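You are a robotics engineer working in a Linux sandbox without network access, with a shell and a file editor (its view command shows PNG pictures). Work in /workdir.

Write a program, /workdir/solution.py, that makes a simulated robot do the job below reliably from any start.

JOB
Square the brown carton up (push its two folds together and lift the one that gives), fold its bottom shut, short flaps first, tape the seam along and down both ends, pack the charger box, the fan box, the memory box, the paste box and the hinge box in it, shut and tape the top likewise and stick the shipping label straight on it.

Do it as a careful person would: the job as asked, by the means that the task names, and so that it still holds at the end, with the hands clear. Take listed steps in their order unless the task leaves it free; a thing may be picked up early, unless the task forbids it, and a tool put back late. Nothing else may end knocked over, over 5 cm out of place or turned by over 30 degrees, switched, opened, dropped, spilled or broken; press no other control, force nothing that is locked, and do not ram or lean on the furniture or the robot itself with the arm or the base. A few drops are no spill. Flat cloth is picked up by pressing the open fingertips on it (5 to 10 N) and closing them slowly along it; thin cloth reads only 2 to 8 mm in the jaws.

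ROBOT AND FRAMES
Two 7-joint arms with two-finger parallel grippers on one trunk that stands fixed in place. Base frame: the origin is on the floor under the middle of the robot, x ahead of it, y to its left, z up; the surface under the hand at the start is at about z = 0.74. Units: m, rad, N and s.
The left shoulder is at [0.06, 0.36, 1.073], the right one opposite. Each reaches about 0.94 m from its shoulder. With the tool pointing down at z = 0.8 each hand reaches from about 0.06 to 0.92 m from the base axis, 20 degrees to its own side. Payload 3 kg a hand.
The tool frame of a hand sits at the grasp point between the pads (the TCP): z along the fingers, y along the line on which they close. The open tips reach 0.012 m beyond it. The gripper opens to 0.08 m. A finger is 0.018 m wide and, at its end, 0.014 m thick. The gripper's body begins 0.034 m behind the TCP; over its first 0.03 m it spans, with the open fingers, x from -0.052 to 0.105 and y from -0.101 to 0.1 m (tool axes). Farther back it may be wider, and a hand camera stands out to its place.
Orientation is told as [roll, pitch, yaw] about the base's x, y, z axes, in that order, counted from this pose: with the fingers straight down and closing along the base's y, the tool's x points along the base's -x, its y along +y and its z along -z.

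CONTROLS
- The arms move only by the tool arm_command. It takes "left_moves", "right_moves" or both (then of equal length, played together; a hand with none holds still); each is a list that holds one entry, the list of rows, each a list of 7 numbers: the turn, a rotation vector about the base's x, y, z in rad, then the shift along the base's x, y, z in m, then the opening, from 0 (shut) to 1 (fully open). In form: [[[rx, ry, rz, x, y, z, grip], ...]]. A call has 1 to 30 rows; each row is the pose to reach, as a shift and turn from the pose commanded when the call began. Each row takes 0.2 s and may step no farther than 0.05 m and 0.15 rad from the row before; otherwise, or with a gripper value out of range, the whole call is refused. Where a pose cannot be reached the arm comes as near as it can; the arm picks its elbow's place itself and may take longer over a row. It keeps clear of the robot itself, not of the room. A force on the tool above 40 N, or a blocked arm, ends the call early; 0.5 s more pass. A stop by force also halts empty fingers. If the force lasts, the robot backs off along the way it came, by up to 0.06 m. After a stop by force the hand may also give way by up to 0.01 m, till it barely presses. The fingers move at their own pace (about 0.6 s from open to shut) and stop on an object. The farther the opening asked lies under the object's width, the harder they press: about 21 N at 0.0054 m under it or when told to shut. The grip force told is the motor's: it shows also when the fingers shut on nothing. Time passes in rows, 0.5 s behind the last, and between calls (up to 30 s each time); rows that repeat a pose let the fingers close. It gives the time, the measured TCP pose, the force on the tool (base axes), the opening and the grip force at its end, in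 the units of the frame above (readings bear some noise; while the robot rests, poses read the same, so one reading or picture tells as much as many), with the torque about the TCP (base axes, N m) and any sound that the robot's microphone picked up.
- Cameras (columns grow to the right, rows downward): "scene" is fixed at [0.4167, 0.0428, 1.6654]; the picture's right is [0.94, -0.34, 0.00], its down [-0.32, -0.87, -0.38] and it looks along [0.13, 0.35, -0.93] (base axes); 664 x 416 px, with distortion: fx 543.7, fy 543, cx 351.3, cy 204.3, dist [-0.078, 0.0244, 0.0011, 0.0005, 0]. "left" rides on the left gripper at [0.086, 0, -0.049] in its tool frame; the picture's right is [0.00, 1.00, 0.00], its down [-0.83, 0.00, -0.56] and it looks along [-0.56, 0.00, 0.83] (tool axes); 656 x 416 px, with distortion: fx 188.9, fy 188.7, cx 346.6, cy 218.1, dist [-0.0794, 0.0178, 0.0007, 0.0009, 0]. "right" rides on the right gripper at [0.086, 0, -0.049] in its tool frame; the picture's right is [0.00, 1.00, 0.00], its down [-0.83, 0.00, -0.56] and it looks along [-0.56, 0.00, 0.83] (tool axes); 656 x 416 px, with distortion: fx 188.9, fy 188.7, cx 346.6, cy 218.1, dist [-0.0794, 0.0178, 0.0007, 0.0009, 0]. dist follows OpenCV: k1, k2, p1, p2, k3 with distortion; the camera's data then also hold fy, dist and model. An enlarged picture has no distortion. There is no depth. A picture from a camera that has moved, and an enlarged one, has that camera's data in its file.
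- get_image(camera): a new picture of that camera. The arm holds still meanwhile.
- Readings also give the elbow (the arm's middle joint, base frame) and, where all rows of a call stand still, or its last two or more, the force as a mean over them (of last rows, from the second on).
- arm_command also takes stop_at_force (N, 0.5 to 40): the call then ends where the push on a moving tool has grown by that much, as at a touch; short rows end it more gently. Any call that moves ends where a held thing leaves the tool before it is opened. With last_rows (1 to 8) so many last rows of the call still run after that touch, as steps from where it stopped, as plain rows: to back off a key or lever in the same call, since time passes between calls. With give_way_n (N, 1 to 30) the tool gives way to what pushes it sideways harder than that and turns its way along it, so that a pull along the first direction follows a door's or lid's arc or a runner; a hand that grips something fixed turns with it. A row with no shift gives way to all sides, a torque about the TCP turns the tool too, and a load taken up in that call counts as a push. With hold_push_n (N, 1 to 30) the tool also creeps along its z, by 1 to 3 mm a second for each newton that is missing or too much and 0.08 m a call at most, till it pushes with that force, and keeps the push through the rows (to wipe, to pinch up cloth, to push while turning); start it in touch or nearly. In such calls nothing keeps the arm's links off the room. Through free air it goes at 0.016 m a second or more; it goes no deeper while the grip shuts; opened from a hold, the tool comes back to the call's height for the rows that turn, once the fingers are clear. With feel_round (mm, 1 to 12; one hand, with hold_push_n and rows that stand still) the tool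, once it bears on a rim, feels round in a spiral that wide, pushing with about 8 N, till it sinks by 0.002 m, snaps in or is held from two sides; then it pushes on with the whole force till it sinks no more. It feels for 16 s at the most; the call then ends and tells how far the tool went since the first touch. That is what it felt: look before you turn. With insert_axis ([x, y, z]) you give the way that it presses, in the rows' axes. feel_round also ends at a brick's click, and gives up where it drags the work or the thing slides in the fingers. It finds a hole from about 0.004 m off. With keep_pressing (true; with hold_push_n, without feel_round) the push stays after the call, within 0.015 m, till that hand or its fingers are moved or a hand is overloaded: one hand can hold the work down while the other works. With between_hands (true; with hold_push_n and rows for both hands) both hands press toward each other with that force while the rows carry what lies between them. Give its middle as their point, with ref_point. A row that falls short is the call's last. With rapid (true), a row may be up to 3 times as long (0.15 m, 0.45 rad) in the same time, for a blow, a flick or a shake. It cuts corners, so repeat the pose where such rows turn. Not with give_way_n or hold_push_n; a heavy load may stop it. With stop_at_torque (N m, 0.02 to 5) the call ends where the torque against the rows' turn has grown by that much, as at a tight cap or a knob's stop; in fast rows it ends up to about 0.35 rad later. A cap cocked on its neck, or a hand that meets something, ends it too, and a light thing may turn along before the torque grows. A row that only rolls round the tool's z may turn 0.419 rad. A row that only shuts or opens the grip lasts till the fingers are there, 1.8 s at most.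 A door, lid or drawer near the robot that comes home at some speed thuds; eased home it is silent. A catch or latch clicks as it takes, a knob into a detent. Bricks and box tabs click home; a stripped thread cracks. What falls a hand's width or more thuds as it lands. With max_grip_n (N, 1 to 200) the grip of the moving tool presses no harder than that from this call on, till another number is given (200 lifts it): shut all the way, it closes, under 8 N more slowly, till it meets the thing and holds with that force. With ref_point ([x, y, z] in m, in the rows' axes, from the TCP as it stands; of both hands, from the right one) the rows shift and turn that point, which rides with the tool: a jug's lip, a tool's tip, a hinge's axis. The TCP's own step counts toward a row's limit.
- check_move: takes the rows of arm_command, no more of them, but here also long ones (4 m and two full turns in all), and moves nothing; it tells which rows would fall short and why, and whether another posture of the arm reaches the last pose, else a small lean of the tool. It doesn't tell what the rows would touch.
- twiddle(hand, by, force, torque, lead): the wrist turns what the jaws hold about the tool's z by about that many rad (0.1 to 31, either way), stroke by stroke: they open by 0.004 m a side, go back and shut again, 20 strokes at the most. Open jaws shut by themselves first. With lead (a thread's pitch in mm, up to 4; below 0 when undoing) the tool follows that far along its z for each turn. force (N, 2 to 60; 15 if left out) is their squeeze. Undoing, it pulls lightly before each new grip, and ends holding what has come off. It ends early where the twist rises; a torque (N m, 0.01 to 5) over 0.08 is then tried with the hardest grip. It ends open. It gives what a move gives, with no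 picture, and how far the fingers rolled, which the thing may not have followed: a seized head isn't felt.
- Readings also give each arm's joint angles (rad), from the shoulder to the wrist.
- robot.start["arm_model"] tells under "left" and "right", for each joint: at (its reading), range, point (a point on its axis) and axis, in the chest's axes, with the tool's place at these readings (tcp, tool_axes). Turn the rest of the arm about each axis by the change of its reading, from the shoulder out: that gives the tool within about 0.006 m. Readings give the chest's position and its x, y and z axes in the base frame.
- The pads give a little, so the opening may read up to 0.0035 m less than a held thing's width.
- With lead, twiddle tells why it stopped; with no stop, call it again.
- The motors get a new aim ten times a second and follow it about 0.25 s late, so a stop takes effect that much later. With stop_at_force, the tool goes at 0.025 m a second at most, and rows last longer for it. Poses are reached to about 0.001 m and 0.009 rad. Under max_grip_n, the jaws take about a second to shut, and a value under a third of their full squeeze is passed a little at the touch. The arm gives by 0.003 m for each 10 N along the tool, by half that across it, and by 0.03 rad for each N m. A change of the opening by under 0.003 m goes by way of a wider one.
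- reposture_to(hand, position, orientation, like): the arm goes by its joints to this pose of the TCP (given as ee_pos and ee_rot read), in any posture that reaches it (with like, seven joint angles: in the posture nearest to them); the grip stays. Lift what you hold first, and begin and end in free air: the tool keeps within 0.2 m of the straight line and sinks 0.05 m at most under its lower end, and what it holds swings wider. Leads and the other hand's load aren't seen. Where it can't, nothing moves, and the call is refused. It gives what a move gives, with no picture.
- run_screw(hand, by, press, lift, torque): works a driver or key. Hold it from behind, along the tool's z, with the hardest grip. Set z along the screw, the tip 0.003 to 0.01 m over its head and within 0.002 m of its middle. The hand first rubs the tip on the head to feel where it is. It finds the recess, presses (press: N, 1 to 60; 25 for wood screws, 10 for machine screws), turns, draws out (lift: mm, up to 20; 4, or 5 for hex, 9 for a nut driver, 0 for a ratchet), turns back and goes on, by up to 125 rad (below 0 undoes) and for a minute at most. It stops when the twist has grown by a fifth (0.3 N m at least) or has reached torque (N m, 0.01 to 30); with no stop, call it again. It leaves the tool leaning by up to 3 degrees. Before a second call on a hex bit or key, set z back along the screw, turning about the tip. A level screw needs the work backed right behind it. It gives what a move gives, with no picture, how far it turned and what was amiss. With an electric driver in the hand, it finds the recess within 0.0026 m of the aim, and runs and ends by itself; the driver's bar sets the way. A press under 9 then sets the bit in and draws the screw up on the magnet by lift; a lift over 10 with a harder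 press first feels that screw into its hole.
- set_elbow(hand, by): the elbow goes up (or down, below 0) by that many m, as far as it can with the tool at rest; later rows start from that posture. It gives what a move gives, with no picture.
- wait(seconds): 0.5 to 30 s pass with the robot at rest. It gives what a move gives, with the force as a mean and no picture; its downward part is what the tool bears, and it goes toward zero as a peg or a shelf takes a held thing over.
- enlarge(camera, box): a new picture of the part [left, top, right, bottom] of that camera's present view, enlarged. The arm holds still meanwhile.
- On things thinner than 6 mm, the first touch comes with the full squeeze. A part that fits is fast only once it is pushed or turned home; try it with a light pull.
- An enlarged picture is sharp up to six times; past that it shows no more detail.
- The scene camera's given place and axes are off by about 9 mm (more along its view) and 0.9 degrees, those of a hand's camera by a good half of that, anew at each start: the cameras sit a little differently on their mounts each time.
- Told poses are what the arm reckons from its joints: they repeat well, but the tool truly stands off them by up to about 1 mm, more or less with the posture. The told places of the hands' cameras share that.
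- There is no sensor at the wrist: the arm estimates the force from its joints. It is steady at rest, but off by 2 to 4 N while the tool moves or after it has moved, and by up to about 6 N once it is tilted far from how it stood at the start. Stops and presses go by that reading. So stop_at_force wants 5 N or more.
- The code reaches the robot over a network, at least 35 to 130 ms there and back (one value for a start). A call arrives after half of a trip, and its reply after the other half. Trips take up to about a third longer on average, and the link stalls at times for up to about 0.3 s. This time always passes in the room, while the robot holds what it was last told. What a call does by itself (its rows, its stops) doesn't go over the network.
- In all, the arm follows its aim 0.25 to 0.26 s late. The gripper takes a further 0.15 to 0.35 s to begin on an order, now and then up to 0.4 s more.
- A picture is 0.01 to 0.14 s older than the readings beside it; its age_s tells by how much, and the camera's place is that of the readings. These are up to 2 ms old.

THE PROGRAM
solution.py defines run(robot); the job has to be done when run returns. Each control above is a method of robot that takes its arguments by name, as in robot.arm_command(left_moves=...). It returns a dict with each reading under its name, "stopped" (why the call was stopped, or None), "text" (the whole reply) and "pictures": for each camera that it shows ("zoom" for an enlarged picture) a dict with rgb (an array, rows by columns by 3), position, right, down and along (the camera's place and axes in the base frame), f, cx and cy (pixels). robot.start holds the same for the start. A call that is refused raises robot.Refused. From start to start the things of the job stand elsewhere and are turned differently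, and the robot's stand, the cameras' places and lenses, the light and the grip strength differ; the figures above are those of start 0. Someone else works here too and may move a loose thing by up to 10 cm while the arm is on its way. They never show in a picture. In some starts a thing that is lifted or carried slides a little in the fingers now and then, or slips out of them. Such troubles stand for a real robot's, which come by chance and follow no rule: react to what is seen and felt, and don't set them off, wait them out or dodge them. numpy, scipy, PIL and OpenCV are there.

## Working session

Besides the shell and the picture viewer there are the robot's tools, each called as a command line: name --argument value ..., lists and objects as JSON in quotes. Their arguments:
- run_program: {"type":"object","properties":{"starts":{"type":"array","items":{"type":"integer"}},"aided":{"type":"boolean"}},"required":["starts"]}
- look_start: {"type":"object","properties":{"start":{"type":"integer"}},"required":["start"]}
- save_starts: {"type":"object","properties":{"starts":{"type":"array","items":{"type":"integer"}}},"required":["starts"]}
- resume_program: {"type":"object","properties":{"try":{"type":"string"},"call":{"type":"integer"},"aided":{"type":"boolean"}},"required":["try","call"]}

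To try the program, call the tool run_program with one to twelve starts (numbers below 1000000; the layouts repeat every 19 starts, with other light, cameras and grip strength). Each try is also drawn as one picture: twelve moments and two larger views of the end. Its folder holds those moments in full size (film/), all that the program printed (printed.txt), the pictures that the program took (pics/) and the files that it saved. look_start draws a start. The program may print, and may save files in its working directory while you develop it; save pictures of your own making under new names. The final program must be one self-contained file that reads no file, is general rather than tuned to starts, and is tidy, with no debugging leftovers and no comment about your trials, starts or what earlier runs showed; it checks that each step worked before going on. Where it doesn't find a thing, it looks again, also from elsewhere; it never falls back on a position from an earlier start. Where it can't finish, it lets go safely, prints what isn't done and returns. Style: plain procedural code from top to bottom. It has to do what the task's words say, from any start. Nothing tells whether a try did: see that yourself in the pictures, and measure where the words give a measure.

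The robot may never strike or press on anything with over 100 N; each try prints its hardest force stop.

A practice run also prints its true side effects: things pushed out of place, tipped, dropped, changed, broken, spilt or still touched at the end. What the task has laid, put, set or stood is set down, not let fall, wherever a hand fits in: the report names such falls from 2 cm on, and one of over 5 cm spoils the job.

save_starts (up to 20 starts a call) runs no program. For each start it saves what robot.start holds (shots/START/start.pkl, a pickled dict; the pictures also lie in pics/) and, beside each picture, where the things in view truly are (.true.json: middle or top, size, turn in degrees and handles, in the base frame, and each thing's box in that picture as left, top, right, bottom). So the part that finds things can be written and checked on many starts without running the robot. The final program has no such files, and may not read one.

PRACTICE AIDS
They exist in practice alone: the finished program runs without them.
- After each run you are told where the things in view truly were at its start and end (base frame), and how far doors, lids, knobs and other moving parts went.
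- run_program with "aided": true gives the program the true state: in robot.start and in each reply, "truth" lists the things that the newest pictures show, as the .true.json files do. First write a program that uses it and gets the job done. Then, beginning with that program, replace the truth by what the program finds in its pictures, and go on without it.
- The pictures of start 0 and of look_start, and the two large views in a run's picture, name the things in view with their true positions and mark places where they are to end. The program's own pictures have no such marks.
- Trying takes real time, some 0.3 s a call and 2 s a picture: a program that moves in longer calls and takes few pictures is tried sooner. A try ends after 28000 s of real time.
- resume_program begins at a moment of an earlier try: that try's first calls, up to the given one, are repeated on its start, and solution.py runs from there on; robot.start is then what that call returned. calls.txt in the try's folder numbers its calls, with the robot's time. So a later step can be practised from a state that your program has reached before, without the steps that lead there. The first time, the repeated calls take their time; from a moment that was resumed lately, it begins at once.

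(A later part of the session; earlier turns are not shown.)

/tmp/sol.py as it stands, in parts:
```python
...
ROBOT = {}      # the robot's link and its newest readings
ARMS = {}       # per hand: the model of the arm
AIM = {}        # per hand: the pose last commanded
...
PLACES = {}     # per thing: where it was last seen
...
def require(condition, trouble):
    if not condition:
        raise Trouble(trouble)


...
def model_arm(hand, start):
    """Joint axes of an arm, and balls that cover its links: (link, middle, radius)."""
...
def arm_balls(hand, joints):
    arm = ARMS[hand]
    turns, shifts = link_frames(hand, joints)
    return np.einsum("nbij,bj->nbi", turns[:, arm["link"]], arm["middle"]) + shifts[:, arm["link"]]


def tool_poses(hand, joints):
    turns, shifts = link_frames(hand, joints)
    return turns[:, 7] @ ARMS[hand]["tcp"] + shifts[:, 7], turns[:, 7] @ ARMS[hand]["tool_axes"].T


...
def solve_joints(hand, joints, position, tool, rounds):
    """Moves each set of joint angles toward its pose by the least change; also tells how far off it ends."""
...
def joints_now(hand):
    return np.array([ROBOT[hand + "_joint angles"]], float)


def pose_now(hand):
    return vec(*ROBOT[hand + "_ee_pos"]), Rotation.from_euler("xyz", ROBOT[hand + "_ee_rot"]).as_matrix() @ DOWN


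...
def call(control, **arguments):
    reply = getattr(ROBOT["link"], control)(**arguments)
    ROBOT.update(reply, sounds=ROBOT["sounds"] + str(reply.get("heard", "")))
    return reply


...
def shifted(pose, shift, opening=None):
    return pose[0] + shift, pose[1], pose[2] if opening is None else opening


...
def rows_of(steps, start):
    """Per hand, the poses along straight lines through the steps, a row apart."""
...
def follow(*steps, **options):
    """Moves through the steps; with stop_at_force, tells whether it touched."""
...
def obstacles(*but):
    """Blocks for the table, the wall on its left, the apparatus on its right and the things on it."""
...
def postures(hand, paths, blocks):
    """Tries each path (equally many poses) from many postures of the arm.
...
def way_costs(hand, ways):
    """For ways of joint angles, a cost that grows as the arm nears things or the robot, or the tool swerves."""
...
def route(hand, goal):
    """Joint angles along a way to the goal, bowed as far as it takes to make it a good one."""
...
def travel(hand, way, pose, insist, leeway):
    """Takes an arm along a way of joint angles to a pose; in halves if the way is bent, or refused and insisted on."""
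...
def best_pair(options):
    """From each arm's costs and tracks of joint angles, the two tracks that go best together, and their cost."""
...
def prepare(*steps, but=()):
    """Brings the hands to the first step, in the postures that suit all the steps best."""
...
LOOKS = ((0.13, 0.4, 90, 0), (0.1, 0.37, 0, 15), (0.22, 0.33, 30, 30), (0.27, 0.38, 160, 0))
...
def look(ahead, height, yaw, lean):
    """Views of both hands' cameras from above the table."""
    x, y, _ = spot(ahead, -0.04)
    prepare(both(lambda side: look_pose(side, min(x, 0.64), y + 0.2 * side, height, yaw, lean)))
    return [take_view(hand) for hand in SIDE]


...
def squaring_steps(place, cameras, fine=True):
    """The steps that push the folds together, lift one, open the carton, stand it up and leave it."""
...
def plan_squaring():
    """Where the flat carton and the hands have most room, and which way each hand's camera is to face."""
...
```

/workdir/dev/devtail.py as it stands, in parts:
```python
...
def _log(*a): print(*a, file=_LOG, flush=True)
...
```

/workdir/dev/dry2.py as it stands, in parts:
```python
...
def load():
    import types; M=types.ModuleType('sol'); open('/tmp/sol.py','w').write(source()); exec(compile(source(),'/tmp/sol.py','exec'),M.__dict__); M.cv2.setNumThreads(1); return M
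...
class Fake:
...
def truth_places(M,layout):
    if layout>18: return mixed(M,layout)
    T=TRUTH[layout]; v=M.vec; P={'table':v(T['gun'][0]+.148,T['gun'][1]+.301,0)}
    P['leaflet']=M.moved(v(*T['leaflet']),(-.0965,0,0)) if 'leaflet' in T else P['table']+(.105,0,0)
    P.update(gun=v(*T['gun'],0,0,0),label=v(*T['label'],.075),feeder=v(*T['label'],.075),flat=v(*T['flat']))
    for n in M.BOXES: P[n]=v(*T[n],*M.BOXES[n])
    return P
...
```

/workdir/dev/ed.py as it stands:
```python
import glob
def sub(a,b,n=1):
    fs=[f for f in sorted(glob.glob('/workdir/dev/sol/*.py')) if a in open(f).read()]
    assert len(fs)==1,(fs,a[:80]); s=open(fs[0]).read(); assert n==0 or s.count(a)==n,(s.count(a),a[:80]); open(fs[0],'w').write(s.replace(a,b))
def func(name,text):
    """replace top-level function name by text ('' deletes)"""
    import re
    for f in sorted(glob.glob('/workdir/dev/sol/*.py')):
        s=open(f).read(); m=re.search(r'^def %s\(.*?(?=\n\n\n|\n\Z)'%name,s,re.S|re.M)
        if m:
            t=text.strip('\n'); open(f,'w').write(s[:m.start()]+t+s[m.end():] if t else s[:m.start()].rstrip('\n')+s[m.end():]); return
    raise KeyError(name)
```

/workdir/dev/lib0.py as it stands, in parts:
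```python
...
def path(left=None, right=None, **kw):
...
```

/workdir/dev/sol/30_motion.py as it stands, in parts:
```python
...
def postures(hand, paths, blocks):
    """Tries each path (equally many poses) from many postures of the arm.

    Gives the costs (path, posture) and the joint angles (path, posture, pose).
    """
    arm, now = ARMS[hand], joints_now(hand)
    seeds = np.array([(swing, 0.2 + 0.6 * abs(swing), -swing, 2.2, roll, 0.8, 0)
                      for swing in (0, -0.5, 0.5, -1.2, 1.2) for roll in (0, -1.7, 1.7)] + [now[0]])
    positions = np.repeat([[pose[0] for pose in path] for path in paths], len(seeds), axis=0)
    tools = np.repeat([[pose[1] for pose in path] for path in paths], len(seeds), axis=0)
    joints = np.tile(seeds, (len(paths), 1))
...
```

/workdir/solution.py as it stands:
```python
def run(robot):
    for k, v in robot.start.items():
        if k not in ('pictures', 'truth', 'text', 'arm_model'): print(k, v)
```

```bash
cd /workdir; cat > /tmp/w.py <<'E'
import sys; sys.path.insert(0,'/workdir/dev')
from dry2 import *
np.set_printoptions(precision=3)
M=load(); R=Fake(M,17,False); M.ROBOT.update(R.start,link=R,sounds='')
for h in M.SIDE: M.model_arm(h,R.start); M.AIM[h]=(*M.pose_now(h),1.)
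M.PLACES.update(truth_places(M,17)); print(M.PLACES['table'])
a=M.ARMS['left']
def reach(q):
    b=M.arm_balls('left',np.array([q]))[0]; y=b[:,1]+a['radius']; return ' '.join('L%d %.3f'%(l,y[a['link']==l].max()) for l in range(3,8))
q=[-0.545, 0.358, 0.485, 2.169, 0.929, 1.546, -1.449]; print(reach(q), M.tool_poses('left',np.array([q]))[0])
M.look(*M.LOOKS[0])
M.PLACES['table'][1]=.1415
goal,cam=M.plan_squaring(); print(goal,cam)
M.PLACES['flat']=goal+(.003,.004,1.4)
sq,sw,lv=M.squaring_steps(M.PLACES['flat'],cam); M.prepare(*sq,*sw,*lv,but=['flat']); print(R.q)
for q0 in (R.q['left'],np.array([[.15,.05,0,2.4,0,1.06,-1.5]])):
    q,_=M.solve_joints('left',q0,*sq[0]['left'][:2],20); print('from',q)
    for p in M.rows_of(sq,M.AIM)['left']: q,_=M.solve_joints('left',q,*p[:2],4)
    rows=M.rows_of(sw+lv,sq[-1])['left']
    for i,p in enumerate(rows):
        q,_=M.solve_joints('left',q,*p[:2],4)
        if i%8==1: print(i+1,p[0],q[0],reach(q[0]))
E
python3 /tmp/w.py; grep -l "leant on" runs/*/log.txt | tail -20
```

```text
[0.8  0.14 0.  ]
L3 0.532 L4 0.490 L5 0.459 L6 0.480 L7 0.344 [[0.51  0.215 0.972]]
runs/010_start13/log.txt
runs/022_start13/log.txt
runs/050_start27/log.txt
runs/059_start62/log.txtTraceback (most recent call last):
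  File "/tmp/w.py", line 11, in <module>
    M.look(*M.LOOKS[0])
    ~~~~~~^^^^^^^^^^^^^
  File "/tmp/sol.py", line 787, in look
    return [take_view(hand) for hand in SIDE]
            ~~~~~~~~~^^^^^^
  File "/tmp/sol.py", line 609, in take_view
    view = dict(ROBOT["link"].get_image(camera=hand)["pictures"][hand], hand=hand)
                ^^^^^^^^^^^^^^^^^^^^^^^
AttributeError: 'Fake' object has no attribute 'get_image'
```

```bash
cd /workdir; sed -i 's/^M.look(/M.take_view=lambda *a,**k:None; M.look(/' /tmp/w.py; python3 /tmp/w.py; grep -h "rp stand_up.* l q" runs/07*/log.txt runs/06*/log.txt | awk '{print $6}' | sort | uniq -c; grep -h "leant on" -B6 runs/059_start62/log.txt | cut -c1-220
```

```text
[0.8  0.14 0.  ]
L3 0.532 L4 0.490 L5 0.459 L6 0.480 L7 0.344 [[0.51  0.215 0.972]]
[0.5   0.101 0.   ] {1: 1, -1: 1}
{'left': array([[ 0.594,  0.038, -0.497,  2.398,  0.107,  1.056, -1.515]]), 'right': array([[ 0.583,  0.204, -0.102,  2.16 ,  0.267,  1.08 , -1.265]])}
from [[ 0.594  0.038 -0.497  2.398  0.107  1.056 -1.515]]
2 [0.473 0.288 0.773] [ 0.241  0.348 -0.007  2.579  0.826  0.245 -2.123] L3 0.428 L4 0.353 L5 0.334 L6 0.378 L7 0.409
10 [0.476 0.255 0.844] [ 0.272  0.131 -0.032  2.617  0.743  0.426 -2.013] L3 0.441 L4 0.367 L5 0.332 L6 0.370 L7 0.379
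18 [0.482 0.241 0.893] [ 0.215  0.028 -0.053  2.584  0.958  0.677 -2.219] L3 0.457 L4 0.389 L5 0.358 L6 0.414 L7 0.369
26 [0.489 0.227 0.932] [ 0.157  0.009 -0.103  2.535  1.15   0.968 -2.392] L3 0.468 L4 0.407 L5 0.395 L6 0.457 L7 0.351
34 [0.496 0.212 0.963] [ 0.119  0.058 -0.137  2.461  1.218  1.238 -2.338] L3 0.472 L4 0.419 L5 0.422 L6 0.476 L7 0.340
42 [0.505 0.214 0.969] [ 0.092  0.207 -0.159  2.276  1.085  1.5   -1.853] L3 0.472 L4 0.430 L5 0.442 L6 0.479 L7 0.342
50 [0.518 0.216 0.971] [ 0.058  0.388 -0.165  2.095  1.073  1.765 -1.423] L3 0.475 L4 0.441 L5 0.462 L6 0.481 L7 0.344
58 [0.53  0.215 0.962] [ 0.029  0.539 -0.16   1.98   1.131  1.937 -1.052] L3 0.479 L4 0.450 L5 0.474 L6 0.482 L7 0.344
66 [0.533 0.198 0.934] [ 0.08   0.541 -0.162  1.999  1.131  1.806 -1.067] L3 0.467 L4 0.429 L5 0.449 L6 0.465 L7 0.326
74 [0.533 0.177 0.906] [ 0.139  0.539 -0.158  2.029  1.141  1.665 -1.077] L3 0.454 L4 0.405 L5 0.417 L6 0.441 L7 0.303
82 [0.534 0.18  0.894] [ 0.148  0.548 -0.165  2.031  1.133  1.625 -1.087] L3 0.451 L4 0.403 L5 0.416 L6 0.443 L7 0.305
90 [0.539 0.2   0.892] [ 0.129  0.556 -0.184  2.014  1.103  1.642 -1.093] L3 0.457 L4 0.416 L5 0.434 L6 0.462 L7 0.325
98 [0.543 0.223 0.893] [ 0.115  0.553 -0.208  2.     1.064  1.645 -1.095] L3 0.463 L4 0.428 L5 0.452 L6 0.482 L7 0.347
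106 [0.548 0.242 0.893] [ 0.105  0.55  -0.23   1.988  1.03   1.642 -1.096] L3 0.467 L4 0.438 L5 0.467 L6 0.499 L7 0.366
114 [0.538 0.255 1.04 ] [ 0.109  0.256 -0.24   1.968  0.845  1.773 -1.28 ] L3 0.475 L4 0.445 L5 0.471 L6 0.490 L7 0.377
from [[ 0.121  0.033 -0.024  2.398  0.088  1.054 -1.5  ]]
2 [0.473 0.288 0.773] [-0.233  0.367  0.376  2.629  0.332  0.152 -1.761] L3 0.485 L4 0.421 L5 0.363 L6 0.378 L7 0.409
10 [0.476 0.255 0.844] [-0.392  0.154  0.606  2.637  0.563  0.37  -1.886] L3 0.472 L4 0.403 L5 0.342 L6 0.370 L7 0.379
18 [0.482 0.241 0.893] [-0.482  0.034  0.643  2.587  0.935  0.661 -2.205] L3 0.464 L4 0.397 L5 0.358 L6 0.414 L7 0.369
26 [0.489 0.227 0.932] [-0.542  0.011  0.596  2.536  1.145  0.962 -2.389] L3 0.470 L4 0.410 L5 0.395 L6 0.457 L7 0.351
34 [0.496 0.212 0.963] [-0.577  0.067  0.564  2.464  1.191  1.201 -2.326] L3 0.485 L4 0.431 L5 0.422 L6 0.476 L7 0.340
42 [0.505 0.214 0.969] [-0.575  0.232  0.531  2.289  0.993  1.389 -1.799] L3 0.515 L4 0.467 L5 0.444 L6 0.479 L7 0.342
50 [0.518 0.216 0.971] [-0.554  0.424  0.491  2.117  0.921  1.586 -1.327] L3 0.542 L4 0.502 L5 0.465 L6 0.481 L7 0.344
58 [0.53  0.215 0.962] [-0.529  0.578  0.455  2.006  0.945  1.714 -0.942] L3 0.558 L4 0.524 L5 0.478 L6 0.482 L7 0.344
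66 [0.533 0.198 0.934] [-0.478  0.579  0.449  2.025  0.933  1.584 -0.957] L3 0.547 L4 0.509 L5 0.453 L6 0.465 L7 0.326
74 [0.533 0.177 0.906] [-0.42   0.578  0.448  2.055  0.932  1.442 -0.969] L3 0.535 L4 0.492 L5 0.422 L6 0.441 L7 0.303
82 [0.534 0.18  0.894] [-0.408  0.585  0.437  2.057  0.918  1.402 -0.975] L3 0.533 L4 0.490 L5 0.420 L6 0.443 L7 0.305
90 [0.539 0.2   0.892] [-0.425  0.587  0.417  2.041  0.887  1.422 -0.976] L3 0.539 L4 0.498 L5 0.439 L6 0.462 L7 0.325
98 [0.543 0.223 0.893] [-0.439  0.576  0.394  2.027  0.849  1.433 -0.973] L3 0.543 L4 0.504 L5 0.458 L6 0.482 L7 0.347
106 [0.548 0.242 0.893] [-0.449  0.566  0.374  2.016  0.815  1.438 -0.969] L3 0.546 L4 0.508 L5 0.473 L6 0.499 L7 0.366
114 [0.538 0.255 1.04 ] [-0.516  0.269  0.437  1.984  0.738  1.672 -1.197] L3 0.519 L4 0.475 L5 0.475 L6 0.490 L7 0.377
#35 t81 rp prepare:14<stand_up:3<square_up:3 l q(1.8,0.6,-1.7,2.7,0.0,1.4,0.3) dq0.02
#36 t83 rp prepare:14<stand_up:3<square_up:3 l q(2.3,1.1,-2.1,3.0,1.1,1.2,0.9) dq0.06
#37 t85 rp prepare:14<stand_up:3<square_up:3 r q(0.8,-0.2,0.0,2.7,0.1,0.6,-0.9) dq0.02
#38 t86 mv prepare:16<stand_up:3<square_up:3 |l e(-0,-0,0) F(-1,0,1) o3.1 |r e(-0,-0,0) F(2,-0,-0) o5.0
#39 t93 mv stand_up:4 |l e(-1,4,0) F(-0,11,-1) o3.1 |r e(0,-3,1) F(2,-11,2) o5.0
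#40 t100 mv stand_up:8 |l e(1,0,0) F(1,3,-1) o3.1 |r e(1,-1,0) F(0,-2,-1) o5.0
#41 t106 mv stand_up:8 |l e(-3,7,12) F(2,4,-2) o3.1 |r e(-1,-13,10) F(2,-0,-2) o5.0 STOPPED stopped in row 28 (left hand): the arm was blocked (forearm on something outside); the commanded pose is now the measured one [t
```

resume_program --try "077_start150" --call 43

```text
start 150: the program ran to its end; ended at 87 s after 0 calls; force stops 0; side effects: none; picture: runs/079_start150/film.png
truly, at the start (base frame, m): brown carton middle [0.627, 0.22, 0.742], turned -87.0 degrees; charger box middle [0.768, 0.398, 0.755], turned 93.0 degrees; brown carton inside top [0.587, 0.218, 0.818], turned -87.0 degrees; fan box middle [0.803, 0.243, 0.751], turned -81.0 degrees; memory box middle [0.815, 0.129, 0.749], turned 178.0 degrees; paste box middle [0.813, 0.059, 0.752], turned -15.0 degrees; hinge box middle [0.827, -0.002, 0.752], turned 1.0 degrees; shipping label middle [0.596, 0.428, 0.815], turned -90.0 degrees; label feeder middle [0.622, 0.428, 0.777], turned -90.0 degrees; brown carton left bottom flap middle [0.546, 0.251, 0.748], turned to 0.0 degrees (shut 90.0, open 0.0); yellow lead middle [0.569, -0.466, 0.743]; brown carton left wall middle [0.625, 0.255, 0.748], turned to 2.0 degrees (shut 90.0, open 0.0); brown carton front bottom flap middle [0.543, 0.216, 0.742], turned to 0.0 degrees (shut 90.0, open 0.0); red lead middle [0.569, -0.342, 0.743]; blue plug middle [0.678, -0.559, 0.744], turned -90.0 degrees; yellow plug middle [0.68, -0.497, 0.746], turned -90.0 degrees
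truly, at the end (base frame, m): brown carton middle [0.495, 0.179, 0.742], turned -89.0 degrees; charger box middle [0.768, 0.398, 0.755], turned 93.0 degrees; brown carton inside top [0.456, 0.178, 0.818], turned -89.0 degrees; fan box middle [0.803, 0.243, 0.751], turned -81.0 degrees; memory box middle [0.815, 0.129, 0.749], turned 178.0 degrees; paste box middle [0.813, 0.059, 0.752], turned -15.0 degrees; hinge box middle [0.827, -0.002, 0.752], turned 1.0 degrees; shipping label middle [0.596, 0.428, 0.815], turned -90.0 degrees; brown carton left wall middle [0.495, 0.214, 0.748], turned to 2.0 degrees (shut 90.0, open 0.0); brown carton right wall middle [0.499, -0.006, 0.744], turned to 2.0 degrees (shut 90.0, open 0.0); brown carton left bottom flap middle [0.415, 0.212, 0.748], turned to 0.0 degrees (shut 90.0, open 0.0); brown carton right bottom flap middle [0.42, -0.008, 0.744], turned to -0.0 degrees (shut 90.0, open 0.0); brown carton back wall middle [0.499, 0.029, 0.751], turned to 178.0 degrees (shut 90.0, open 0.0); brown carton left top flap middle [0.574, 0.216, 0.748], turned to 0.3 degrees (shut 90.0, open 0.0); brown carton back bottom flap middle [0.415, 0.027, 0.751], turned to 0.0 degrees (shut 90.0, open 0.0); brown carton right top flap middle [0.579, -0.004, 0.744], turned to -0.0 degrees (shut 90.0, open 0.0)
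truly, parts that move: brown carton left bottom flap turns from 90 (shut) to 0 (open) degrees: 0 at the start, 0 to 0 on the way, 0 at the end; brown carton left wall turns from 90 (shut) to 0 (open) degrees: 2 at the start, 2 to 2 on the way, 2 at the end; brown carton front bottom flap turns from 90 (shut) to 0 (open) degrees: 0 at the start, 0 to 0.1 on the way, 0.1 at the end; brown carton left top flap turns from 90 (shut) to 0 (open) degrees: 0 at the start, 0 to 0.3 on the way, 0.3 at the end; brown carton front top flap turns from 90 (shut) to 0 (open) degrees: 0 at the start, 0 to 0 on the way, 0 at the end; brown carton back bottom flap turns from 90 (shut) to 0 (open) degrees: 0 at the start, 0 to 0 on the way, 0 at the end; brown carton right bottom flap turns from 90 (shut) to 0 (open) degrees: -0 at the start, -0 to -0 on the way, -0 at the end; brown carton back wall turns from 90 (shut) to 0 (open) degrees: 178 at the start, 178 to 178 on the way, 178 at the end
stopped None
time_s 87.0
left_ee_pos [0.4704, 0.3067, 0.9246]
left_ee_rot [-0.349, -0.032, -1.534]
left_force [-0.5, -0.9, 0.4]
left_mean force [-0.42, -1.09, 0.14]
left_ft_torque [0.2, -0.26, -0.18]
left_opening 0.0046
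left_grasp_force 0.0
left_joint angles [0.072, 0.019, 0.028, 2.416, 0.087, 1.051, -1.497]
left_elbow [0.148, 0.351, 1.387]
right_ee_pos [0.4801, -0.0981, 0.9295]
right_ee_rot [0.353, -0.065, 1.569]
right_force [0.4, 0.7, -0.1]
right_mean force [0.44, 0.84, -0.32]
right_ft_torque [0.07, 0.03, 0.08]
right_opening 0.0035
right_grasp_force 0.0
right_joint angles [0.557, 0.19, -0.072, 2.178, 0.264, 1.075, -1.257]
right_elbow [0.1829, -0.291, 1.3681]
left joints allow a turn about the tool's z of [2.094, -3.491]
right joints allow a turn about the tool's z of [3.316, -2.443]
chest position [-0.0, 0.0001, 1.073]
chest axes [[1.0, 0.0, 0.0], [0.0, 1.0, 0.0], [0.0, 0.0, 1.0]]
```

```bash
cd /workdir; python3 - <<'E'
import glob,re,collections
import numpy as np
rows=[]
for f in sorted(glob.glob('runs/0[5-7]*/log.txt')):
    L=open(f).read().splitlines()
    for i,l in enumerate(L):
        m=re.match(r'#\d+ t\d+ rp (\S+) ([lr]) q\((.*?)\) dq([\d.]+)',l)
        if m:
            w=[x.split(':')[0] for x in m[1].split('<')][1]; q=[float(x) for x in m[3].split(',')]
            last=not any(re.match(r'#\d+ t\d+ rp %s %s '%(re.escape(m[1]),m[2]),x) for x in L[i+1:i+3])
            rows.append((f[5:18],w,m[2],q,float(m[4]),last))
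print(len(rows))
for lo,hi in ((0,.05),(.05,.15),(.15,.25),(.25,9)):
    d=np.array([r[4] for r in rows if lo<=abs(r[3][1])<hi]); print(lo,hi,len(d),(d>.15).mean().round(3),(d>.3).mean().round(3),d.max())
c=collections.Counter((r[1],r[2]) for r in rows if r[4]>.2 and r[5]); t=collections.Counter((r[1],r[2]) for r in rows if r[5])
for k,v in c.most_common(): print(k,v,t[k])
for r in rows:
    if r[4]>.3 and r[5] and r[1]!='look': print(r[:5])
print()
for r in rows:
    if r[1]=='stand_up' and r[2]=='l' and r[0]>'062' and r[5]: print(r[0],int(r[0].split('start')[1].split('/')[0])%19,r[3],r[4])
E
```

```text
8076
0 0.05 812 0.208 0.054 1.42
0.05 0.15 1200 0.024 0.0 0.25
0.15 0.25 1886 0.001 0.001 1.02
0.25 9 4178 0.004 0.002 1.62
('move_carton', 'r') 33 187
('look', 'r') 29 2007
('push_flaps', 'r') 12 410
('put_in', 'l') 5 279
('inspect_ends', 'r') 5 36
('lay_gun', 'r') 4 58
('stick_label', 'l') 3 44
('draw_flat', 'r') 2 81
('take_label', 'l') 2 53
('tape_shut', 'r') 2 76
('take_gun', 'r') 1 156
('stand_up', 'r') 1 71
('put_in', 'r') 1 32
('move_carton', 'l') 1 187
('push_flaps', 'l') 1 410
('tape_shut', 'l') 1 141
('050_start19/l', 'stick_label', 'l', [0.5, -0.8, -0.4, 3.0, 1.9, -0.2, -2.3], 0.64)
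('050_start23/l', 'move_carton', 'r', [0.5, 0.0, 0.0, 2.4, 0.6, 0.6, -3.0], 0.74)
('050_start27/l', 'take_label', 'l', [0.8, -0.0, -1.0, 2.4, 0.7, 1.1, -0.4], 1.42)
('054_start21/l', 'put_in', 'l', [0.5, 0.2, -0.0, 1.9, -0.1, 1.1, -0.5], 1.02)
('055_start22/l', 'move_carton', 'r', [0.3, -0.0, 0.3, 2.4, 0.6, 0.6, -3.0], 0.46)
('055_start32/l', 'move_carton', 'r', [1.5, 0.0, -0.4, 2.3, -0.5, 0.7, -0.1], 0.4)
('055_start33/l', 'move_carton', 'r', [0.3, -0.0, 0.5, 2.4, 0.6, 0.5, -2.9], 0.31)
('055_start34/l', 'move_carton', 'r', [1.5, 0.0, -0.3, 2.3, -0.5, 0.7, -0.0], 0.47)
('055_start37/l', 'move_carton', 'r', [1.5, 0.0, -0.3, 2.3, -0.5, 0.7, -0.0], 0.46)
('056_start39/l', 'move_carton', 'r', [1.6, 0.0, -0.4, 2.3, -0.5, 0.7, -0.1], 0.34)
('056_start40/l', 'move_carton', 'r', [1.2, -0.0, -0.1, 2.3, -0.5, 0.7, -0.0], 0.36)
('056_start42/l', 'move_carton', 'r', [0.2, -0.0, 0.4, 2.4, 0.6, 0.6, -3.0], 0.44)
('056_start44/l', 'take_gun', 'r', [0.9, 1.4, 0.9, 0.8, -1.1, 1.7, -3.5], 0.68)
('059_start48/l', 'move_carton', 'r', [1.6, 0.0, -0.5, 2.3, -0.5, 0.7, -0.0], 0.32)
('059_start48/l', 'put_in', 'l', [0.4, 0.2, 0.0, 2.0, 0.3, 1.3, -0.2], 0.37)
('059_start57/l', 'stand_up', 'r', [0.8, -0.0, 0.1, 2.5, 0.1, 0.6, -0.6], 0.37)
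('059_start59/l', 'move_carton', 'r', [1.5, 0.0, -0.3, 2.3, -0.5, 0.8, -0.0], 0.43)
('059_start62/l', 'draw_flat', 'r', [0.7, -0.0, 0.1, 2.5, 0.4, 0.9, -0.0], 0.37)
('062_start53/l', 'move_carton', 'r', [1.2, -0.0, -0.1, 2.3, -0.5, 0.7, -0.0], 0.34)
('062_start53/l', 'put_in', 'r', [0.4, 0.5, 0.0, 1.7, 0.6, 1.0, 1.3], 0.58)
('062_start55/l', 'tape_shut', 'r', [0.3, 0.0, -0.0, 2.3, -0.1, 0.5, 0.2], 0.31)
('062_start55/l', 'lay_gun', 'r', [-0.2, 0.0, 0.5, 2.3, -0.1, 0.5, 0.2], 0.43)
('062_start56/l', 'move_carton', 'r', [1.2, -0.0, -0.1, 2.3, -0.5, 0.7, -0.0], 0.31)
('062_start58/l', 'move_carton', 'r', [1.6, 0.0, -0.5, 2.3, -0.5, 0.7, -0.0], 0.31)
('062_start58/l', 'take_label', 'l', [-0.1, -0.4, -0.0, 2.7, -1.0, 1.0, 0.3], 1.21)
('070_start110/', 'move_carton', 'r', [1.5, 0.0, -0.3, 2.3, -0.5, 0.7, -0.0], 0.45)
('070_start110/', 'put_in', 'l', [0.5, 0.0, 0.0, 2.2, -0.0, 1.0, -0.1], 0.55)
('070_start112/', 'tape_shut', 'l', [0.1, 0.0, 0.3, 2.1, 0.0, 1.1, -2.7], 0.33)
('070_start112/', 'lay_gun', 'r', [-0.2, 0.0, 0.5, 2.2, -0.1, 0.5, 0.2], 0.41)
('070_start113/', 'inspect_ends', 'r', [0.7, 0.0, 0.3, 2.2, -0.0, 1.0, 1.0], 0.33)
('070_start113/', 'move_carton', 'r', [1.2, 0.0, -0.0, 2.3, -0.5, 0.7, -0.0], 0.36)
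('075_start134/', 'move_carton', 'r', [1.6, 0.0, -0.5, 2.3, -0.5, 0.7, -0.0], 0.31)
('075_start136/', 'move_carton', 'r', [0.1, -0.0, 0.4, 2.4, 0.6, 0.6, -3.0], 0.36)
('075_start137/', 'put_in', 'l', [0.2, 0.6, 0.0, 1.5, -0.2, 1.1, -1.2], 1.62)
('075_start137/', 'move_carton', 'r', [0.5, 0.0, 0.1, 2.4, 0.6, 0.6, -3.0], 0.71)
('075_start139/', 'move_carton', 'r', [1.2, -0.0, -0.1, 2.3, -0.5, 0.7, -0.0], 0.35)

062_start52/l 14 [0.3, -0.2, -0.4, 2.6, -0.1, 1.0, -1.6] 0.01
062_start53/l 15 [0.6, -0.2, -0.4, 2.7, 0.0, 1.0, -1.4] 0.03
062_start54/l 16 [-0.0, -0.2, -0.0, 2.6, 0.1, 1.0, 1.3] 0.07
062_start55/l 17 [0.5, 0.0, -0.4, 2.4, 0.1, 1.0, -1.5] 0.11
062_start56/l 18 [0.6, -0.2, -0.5, 2.7, -0.0, 1.0, -1.4] 0.01
062_start58/l 1 [0.5, -0.2, -0.4, 2.6, -0.0, 1.0, -1.5] 0.03
062_start60/l 3 [0.5, -0.1, -0.3, 2.5, 0.1, 1.0, -1.5] 0.04
062_start61/l 4 [0.2, 0.0, -0.2, 2.4, 0.1, 1.1, -1.6] 0.11
062_start64/l 7 [0.2, -0.2, -0.1, 2.7, 0.2, 1.0, 1.6] 0.04
062_start69/l 12 [0.0, -0.2, 0.0, 2.7, 0.1, 1.0, 1.4] 0.02
062_start81/l 5 [0.1, -0.3, -0.1, 2.8, 0.1, 1.0, 1.4] 0.01
070_start105/ 10 [0.6, -0.1, -0.3, 2.5, 0.0, 1.0, -1.5] 0.06
070_start107/ 12 [0.0, -0.2, 0.0, 2.6, 0.1, 1.0, 1.4] 0.06
070_start110/ 15 [0.6, -0.2, -0.5, 2.7, -0.0, 1.0, -1.4] 0.02
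070_start111/ 16 [0.6, -0.3, -0.5, 2.7, -0.1, 1.0, -1.5] 0.03
070_start112/ 17 [0.6, 0.1, -0.5, 2.4, 0.1, 1.1, -1.5] 0.02
070_start113/ 18 [0.6, -0.2, -0.5, 2.7, -0.0, 1.0, -1.4] 0.01
070_start114/ 0 [0.2, -0.0, -0.4, 2.5, 0.0, 1.1, 1.3] 0.17
070_start115/ 1 [0.5, -0.2, -0.4, 2.6, 0.0, 1.0, -1.5] 0.02
070_start116/ 2 [0.6, -0.3, -0.5, 2.7, 0.0, 1.0, -1.3] 0.02
070_start117/ 3 [0.4, -0.1, -0.3, 2.5, 0.0, 1.0, -1.5] 0.04
075_start121/ 7 [0.2, -0.2, -0.1, 2.7, 0.2, 1.0, 1.6] 0.03
075_start126/ 12 [0.0, -0.3, 0.0, 2.7, 0.1, 1.0, 1.4] 0.06
075_start132/ 18 [0.5, -0.2, -0.4, 2.7, -0.1, 1.0, -1.5] 0.02
075_start133/ 0 [0.2, -0.0, -0.3, 2.5, 0.0, 1.1, 1.3] 0.18
075_start134/ 1 [0.5, -0.2, -0.4, 2.6, 0.0, 1.0, -1.5] 0.02
075_start135/ 2 [0.6, -0.2, -0.5, 2.7, -0.0, 1.0, -1.4] 0.01
075_start136/ 3 [0.5, -0.1, -0.3, 2.5, 0.1, 1.0, -1.5] 0.04
075_start137/ 4 [0.3, -0.0, -0.2, 2.5, 0.1, 1.0, -1.5] 0.1
075_start138/ 5 [0.1, -0.3, -0.1, 2.8, 0.1, 1.0, 1.4] 0.03
075_start139/ 6 [0.6, -0.2, -0.4, 2.7, 0.0, 1.0, -1.4] 0.02
075_start140/ 7 [0.8, -0.2, -0.4, 2.7, 0.1, 1.0, -1.2] 0.03
075_start141/ 8 [0.4, -0.1, -0.4, 2.6, 0.0, 1.0, -1.5] 0.04
```

```bash
cd /workdir/dev; python3 - <<'E'
from ed import *
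func('prepare','''
def take_postures(steps, but):
    """Brings the hands to the first step in the best postures; tells whether those reached suit all the steps."""
    rows, blocks = rows_of([dict(step, speed=0.2) for step in steps], {**AIM, **steps[0]}), obstacles(*but)
    paths = {hand: [poses[:-1:2] + poses[-1:]] for hand, poses in rows.items()}
    options = {hand: (np.zeros(1), joints_now(hand)[None]) for hand in SIDE}
    for hand in paths:
        (cost,), (track,) = postures(hand, paths[hand], blocks)
        ways = np.linspace(joints_now(hand), track[:, 0], 9, axis=1)
        options[hand] = cost + np.minimum(way_costs(hand, ways), 1.5), track
    tracks, _ = best_pair(options)

    def astray():
        return [hand for hand in paths if np.abs(tracks[hand][0] - joints_now(hand)).max() > 0.15]

    # The hand that gives room goes first.
    waiting = sorted(astray(), key=lambda hand: SIDE[hand] * (AIM[hand][0][1] - steps[0][hand][0][1]))
    for terms in ((False, 0.06), (True, 0.06), (True, 0.18), (True, 0.18)):
        waiting = [hand for hand in waiting if not travel(hand, route(hand, tracks[hand][0]), steps[0][hand], *terms)]
    require(not waiting, "an arm finds no way to its next pose")
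    follow(dict(steps[0], speed=0.2))
    costs = [postures(hand, paths[hand], blocks)[0][0] for hand in astray()]
    return all(cost[-1] < cost.min() + 2 for cost in costs)


def prepare(*steps, but=()):
    """Brings the hands to the first step, in postures that suit all the steps.

    Where its upper arm stands upright, an arm may come to another posture than was asked: it is then set from higher up.
    """
    if not take_postures(steps, but):
        above = {hand: shifted(steps[0][hand], 0.12 * Z) for hand in SIDE if hand in steps[0]}
        follow(above)
        take_postures([above, *steps], but)
        follow(dict(steps[0], speed=0.2))
''')
sub('''    """Tries each path (equally many poses) from many postures of the arm.
''','''    """Tries each path (equally many poses) from many postures of the arm, of which its present one is the last.
''')
E
cd ..; cat > dev/x_sq.py <<'E'
def _patch():
    _D['n'] = 43
    call('wait', seconds=1)
    for h in SIDE: AIM[h] = (*pose_now(h), ROBOT[h + '_opening'] / .08)
    PLACES['flat'] = vec(.5012, .1045, 1.37); PLACES['table'][1] = .1415
    g = globals(); _c = call; first = [1]
    def c(control, **a):
        if control == 'reposture_to' and a['hand'] == 'left' and first:
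            first.clear(); _log('asked', np.round(a['like'], 2)); a['like'] = ROBOT['left_joint angles']
        return _c(control, **a)
    g['call'] = c; g['draw_flat'] = lambda goal: True
E
python3 dev/build.py resume=070_start112:1 last=1 extra=dev/x_sq.py
```

```text
resume /workdir/runs/070_start112 call 27 t 36.2 ['26 36.2 s get_image', '27 36.4 s get_image', '28 66.7 s reposture_to']
1902 lines
```

resume_program --try "077_start150" --call 43 --aided true

```text
start 150: the program ran to its end; ended at 480 s after 267 calls; force stops 0; side effects: none; picture: runs/080_start150/film.png
truly, at the start (base frame, m): brown carton middle [0.627, 0.22, 0.742], turned -87.0 degrees; charger box middle [0.768, 0.398, 0.755], turned 93.0 degrees; brown carton inside top [0.587, 0.218, 0.818], turned -87.0 degrees; fan box middle [0.803, 0.243, 0.751], turned -81.0 degrees; memory box middle [0.815, 0.129, 0.749], turned 178.0 degrees; paste box middle [0.813, 0.059, 0.752], turned -15.0 degrees; hinge box middle [0.827, -0.002, 0.752], turned 1.0 degrees; shipping label middle [0.596, 0.428, 0.815], turned -90.0 degrees; label feeder middle [0.622, 0.428, 0.777], turned -90.0 degrees; brown carton left bottom flap middle [0.546, 0.251, 0.748], turned to 0.0 degrees (shut 90.0, open 0.0); yellow lead middle [0.569, -0.466, 0.743]; brown carton left wall middle [0.625, 0.255, 0.748], turned to 2.0 degrees (shut 90.0, open 0.0); brown carton front bottom flap middle [0.543, 0.216, 0.742], turned to 0.0 degrees (shut 90.0, open 0.0); red lead middle [0.569, -0.342, 0.743]; blue plug middle [0.678, -0.559, 0.744], turned -90.0 degrees; yellow plug middle [0.68, -0.497, 0.746], turned -90.0 degrees
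truly, at the end (base frame, m): brown carton middle [0.462, 0.129, 0.861], turned -140.0 degrees; charger box middle [0.768, 0.398, 0.755], turned 93.0 degrees; brown carton inside top [0.512, 0.071, 0.901], turned -140.0 degrees; fan box middle [0.803, 0.243, 0.751], turned -81.0 degrees; memory box middle [0.815, 0.129, 0.749], turned 178.0 degrees; paste box middle [0.813, 0.059, 0.752], turned -15.0 degrees; hinge box middle [0.827, -0.002, 0.752], turned 1.0 degrees; shipping label middle [0.596, 0.428, 0.815], turned -90.0 degrees; brown carton back bottom flap middle [0.582, 0.033, 0.945], turned to 0.0 degrees (shut 90.0, open 0.0); brown carton left bottom flap middle [0.607, 0.154, 0.941], turned to 0.0 degrees (shut 90.0, open 0.0); brown carton right bottom flap middle [0.437, 0.008, 0.941], turned to -0.0 degrees (shut 90.0, open 0.0); brown carton back wall middle [0.582, 0.033, 0.861], turned to 79.1 degrees (shut 90.0, open 0.0); brown carton left wall middle [0.607, 0.154, 0.861], turned to 100.9 degrees (shut 90.0, open 0.0); brown carton front bottom flap middle [0.462, 0.129, 0.945], turned to 0.1 degrees (shut 90.0, open 0.0); brown carton right wall middle [0.437, 0.008, 0.861], turned to 100.9 degrees (shut 90.0, open 0.0); red tape gun middle [0.652, -0.161, 0.769], turned 10.0 degrees
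truly, parts that move: brown carton left bottom flap turns from 90 (shut) to 0 (open) degrees: 0 at the start, 0 to 0 on the way, 0 at the end; brown carton left wall turns from 90 (shut) to 0 (open) degrees: 2 at the start, 2 to 135 on the way, 100.9 at the end; brown carton front bottom flap turns from 90 (shut) to 0 (open) degrees: 0 at the start, 0 to 0.1 on the way, 0.1 at the end; brown carton right wall turns from 90 (shut) to 0 (open) degrees: 2 at the start, 2 to 135 on the way, 100.9 at the end; brown carton right bottom flap turns from 90 (shut) to 0 (open) degrees: -0 at the start, -0 to -0 on the way, -0 at the end; brown carton back wall turns from 90 (shut) to 0 (open) degrees: 178 at the start, 45 to 178 on the way, 79.1 at the end; brown carton left top flap turns from 90 (shut) to 0 (open) degrees: 0.3 at the start, 0.3 to 0.3 on the way, 0.3 at the end; brown carton back bottom flap turns from 90 (shut) to 0 (open) degrees: 0 at the start, 0 to 0 on the way, 0 at the end
Trouble in squaring the carton up: the bottom is not to be seen.
Trouble in squaring the carton up: the bottom is not to be seen.
Trouble in squaring the carton up: the bottom is not to be seen.
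Trouble in squaring the carton up: the bottom is not to be seen.
Trouble in squaring the carton up: the bottom is not to be seen.
Trouble in squaring the carton up: the bottom is not to be seen.
Trouble in squaring the carton up: the bottom is not to be seen.
Trouble in squaring the carton up: the bottom is not to be seen.
Trouble in squaring the carton up: the bottom is not to be seen.
Not done: squaring the carton up, folding the bottom, taping the bottom, turning the carton over, packing the memory box, packing the paste box, packing the charger box, packing the fan box, packing the hinge box, folding the top, taping the top, sticking the label on, pressing the label down.
```

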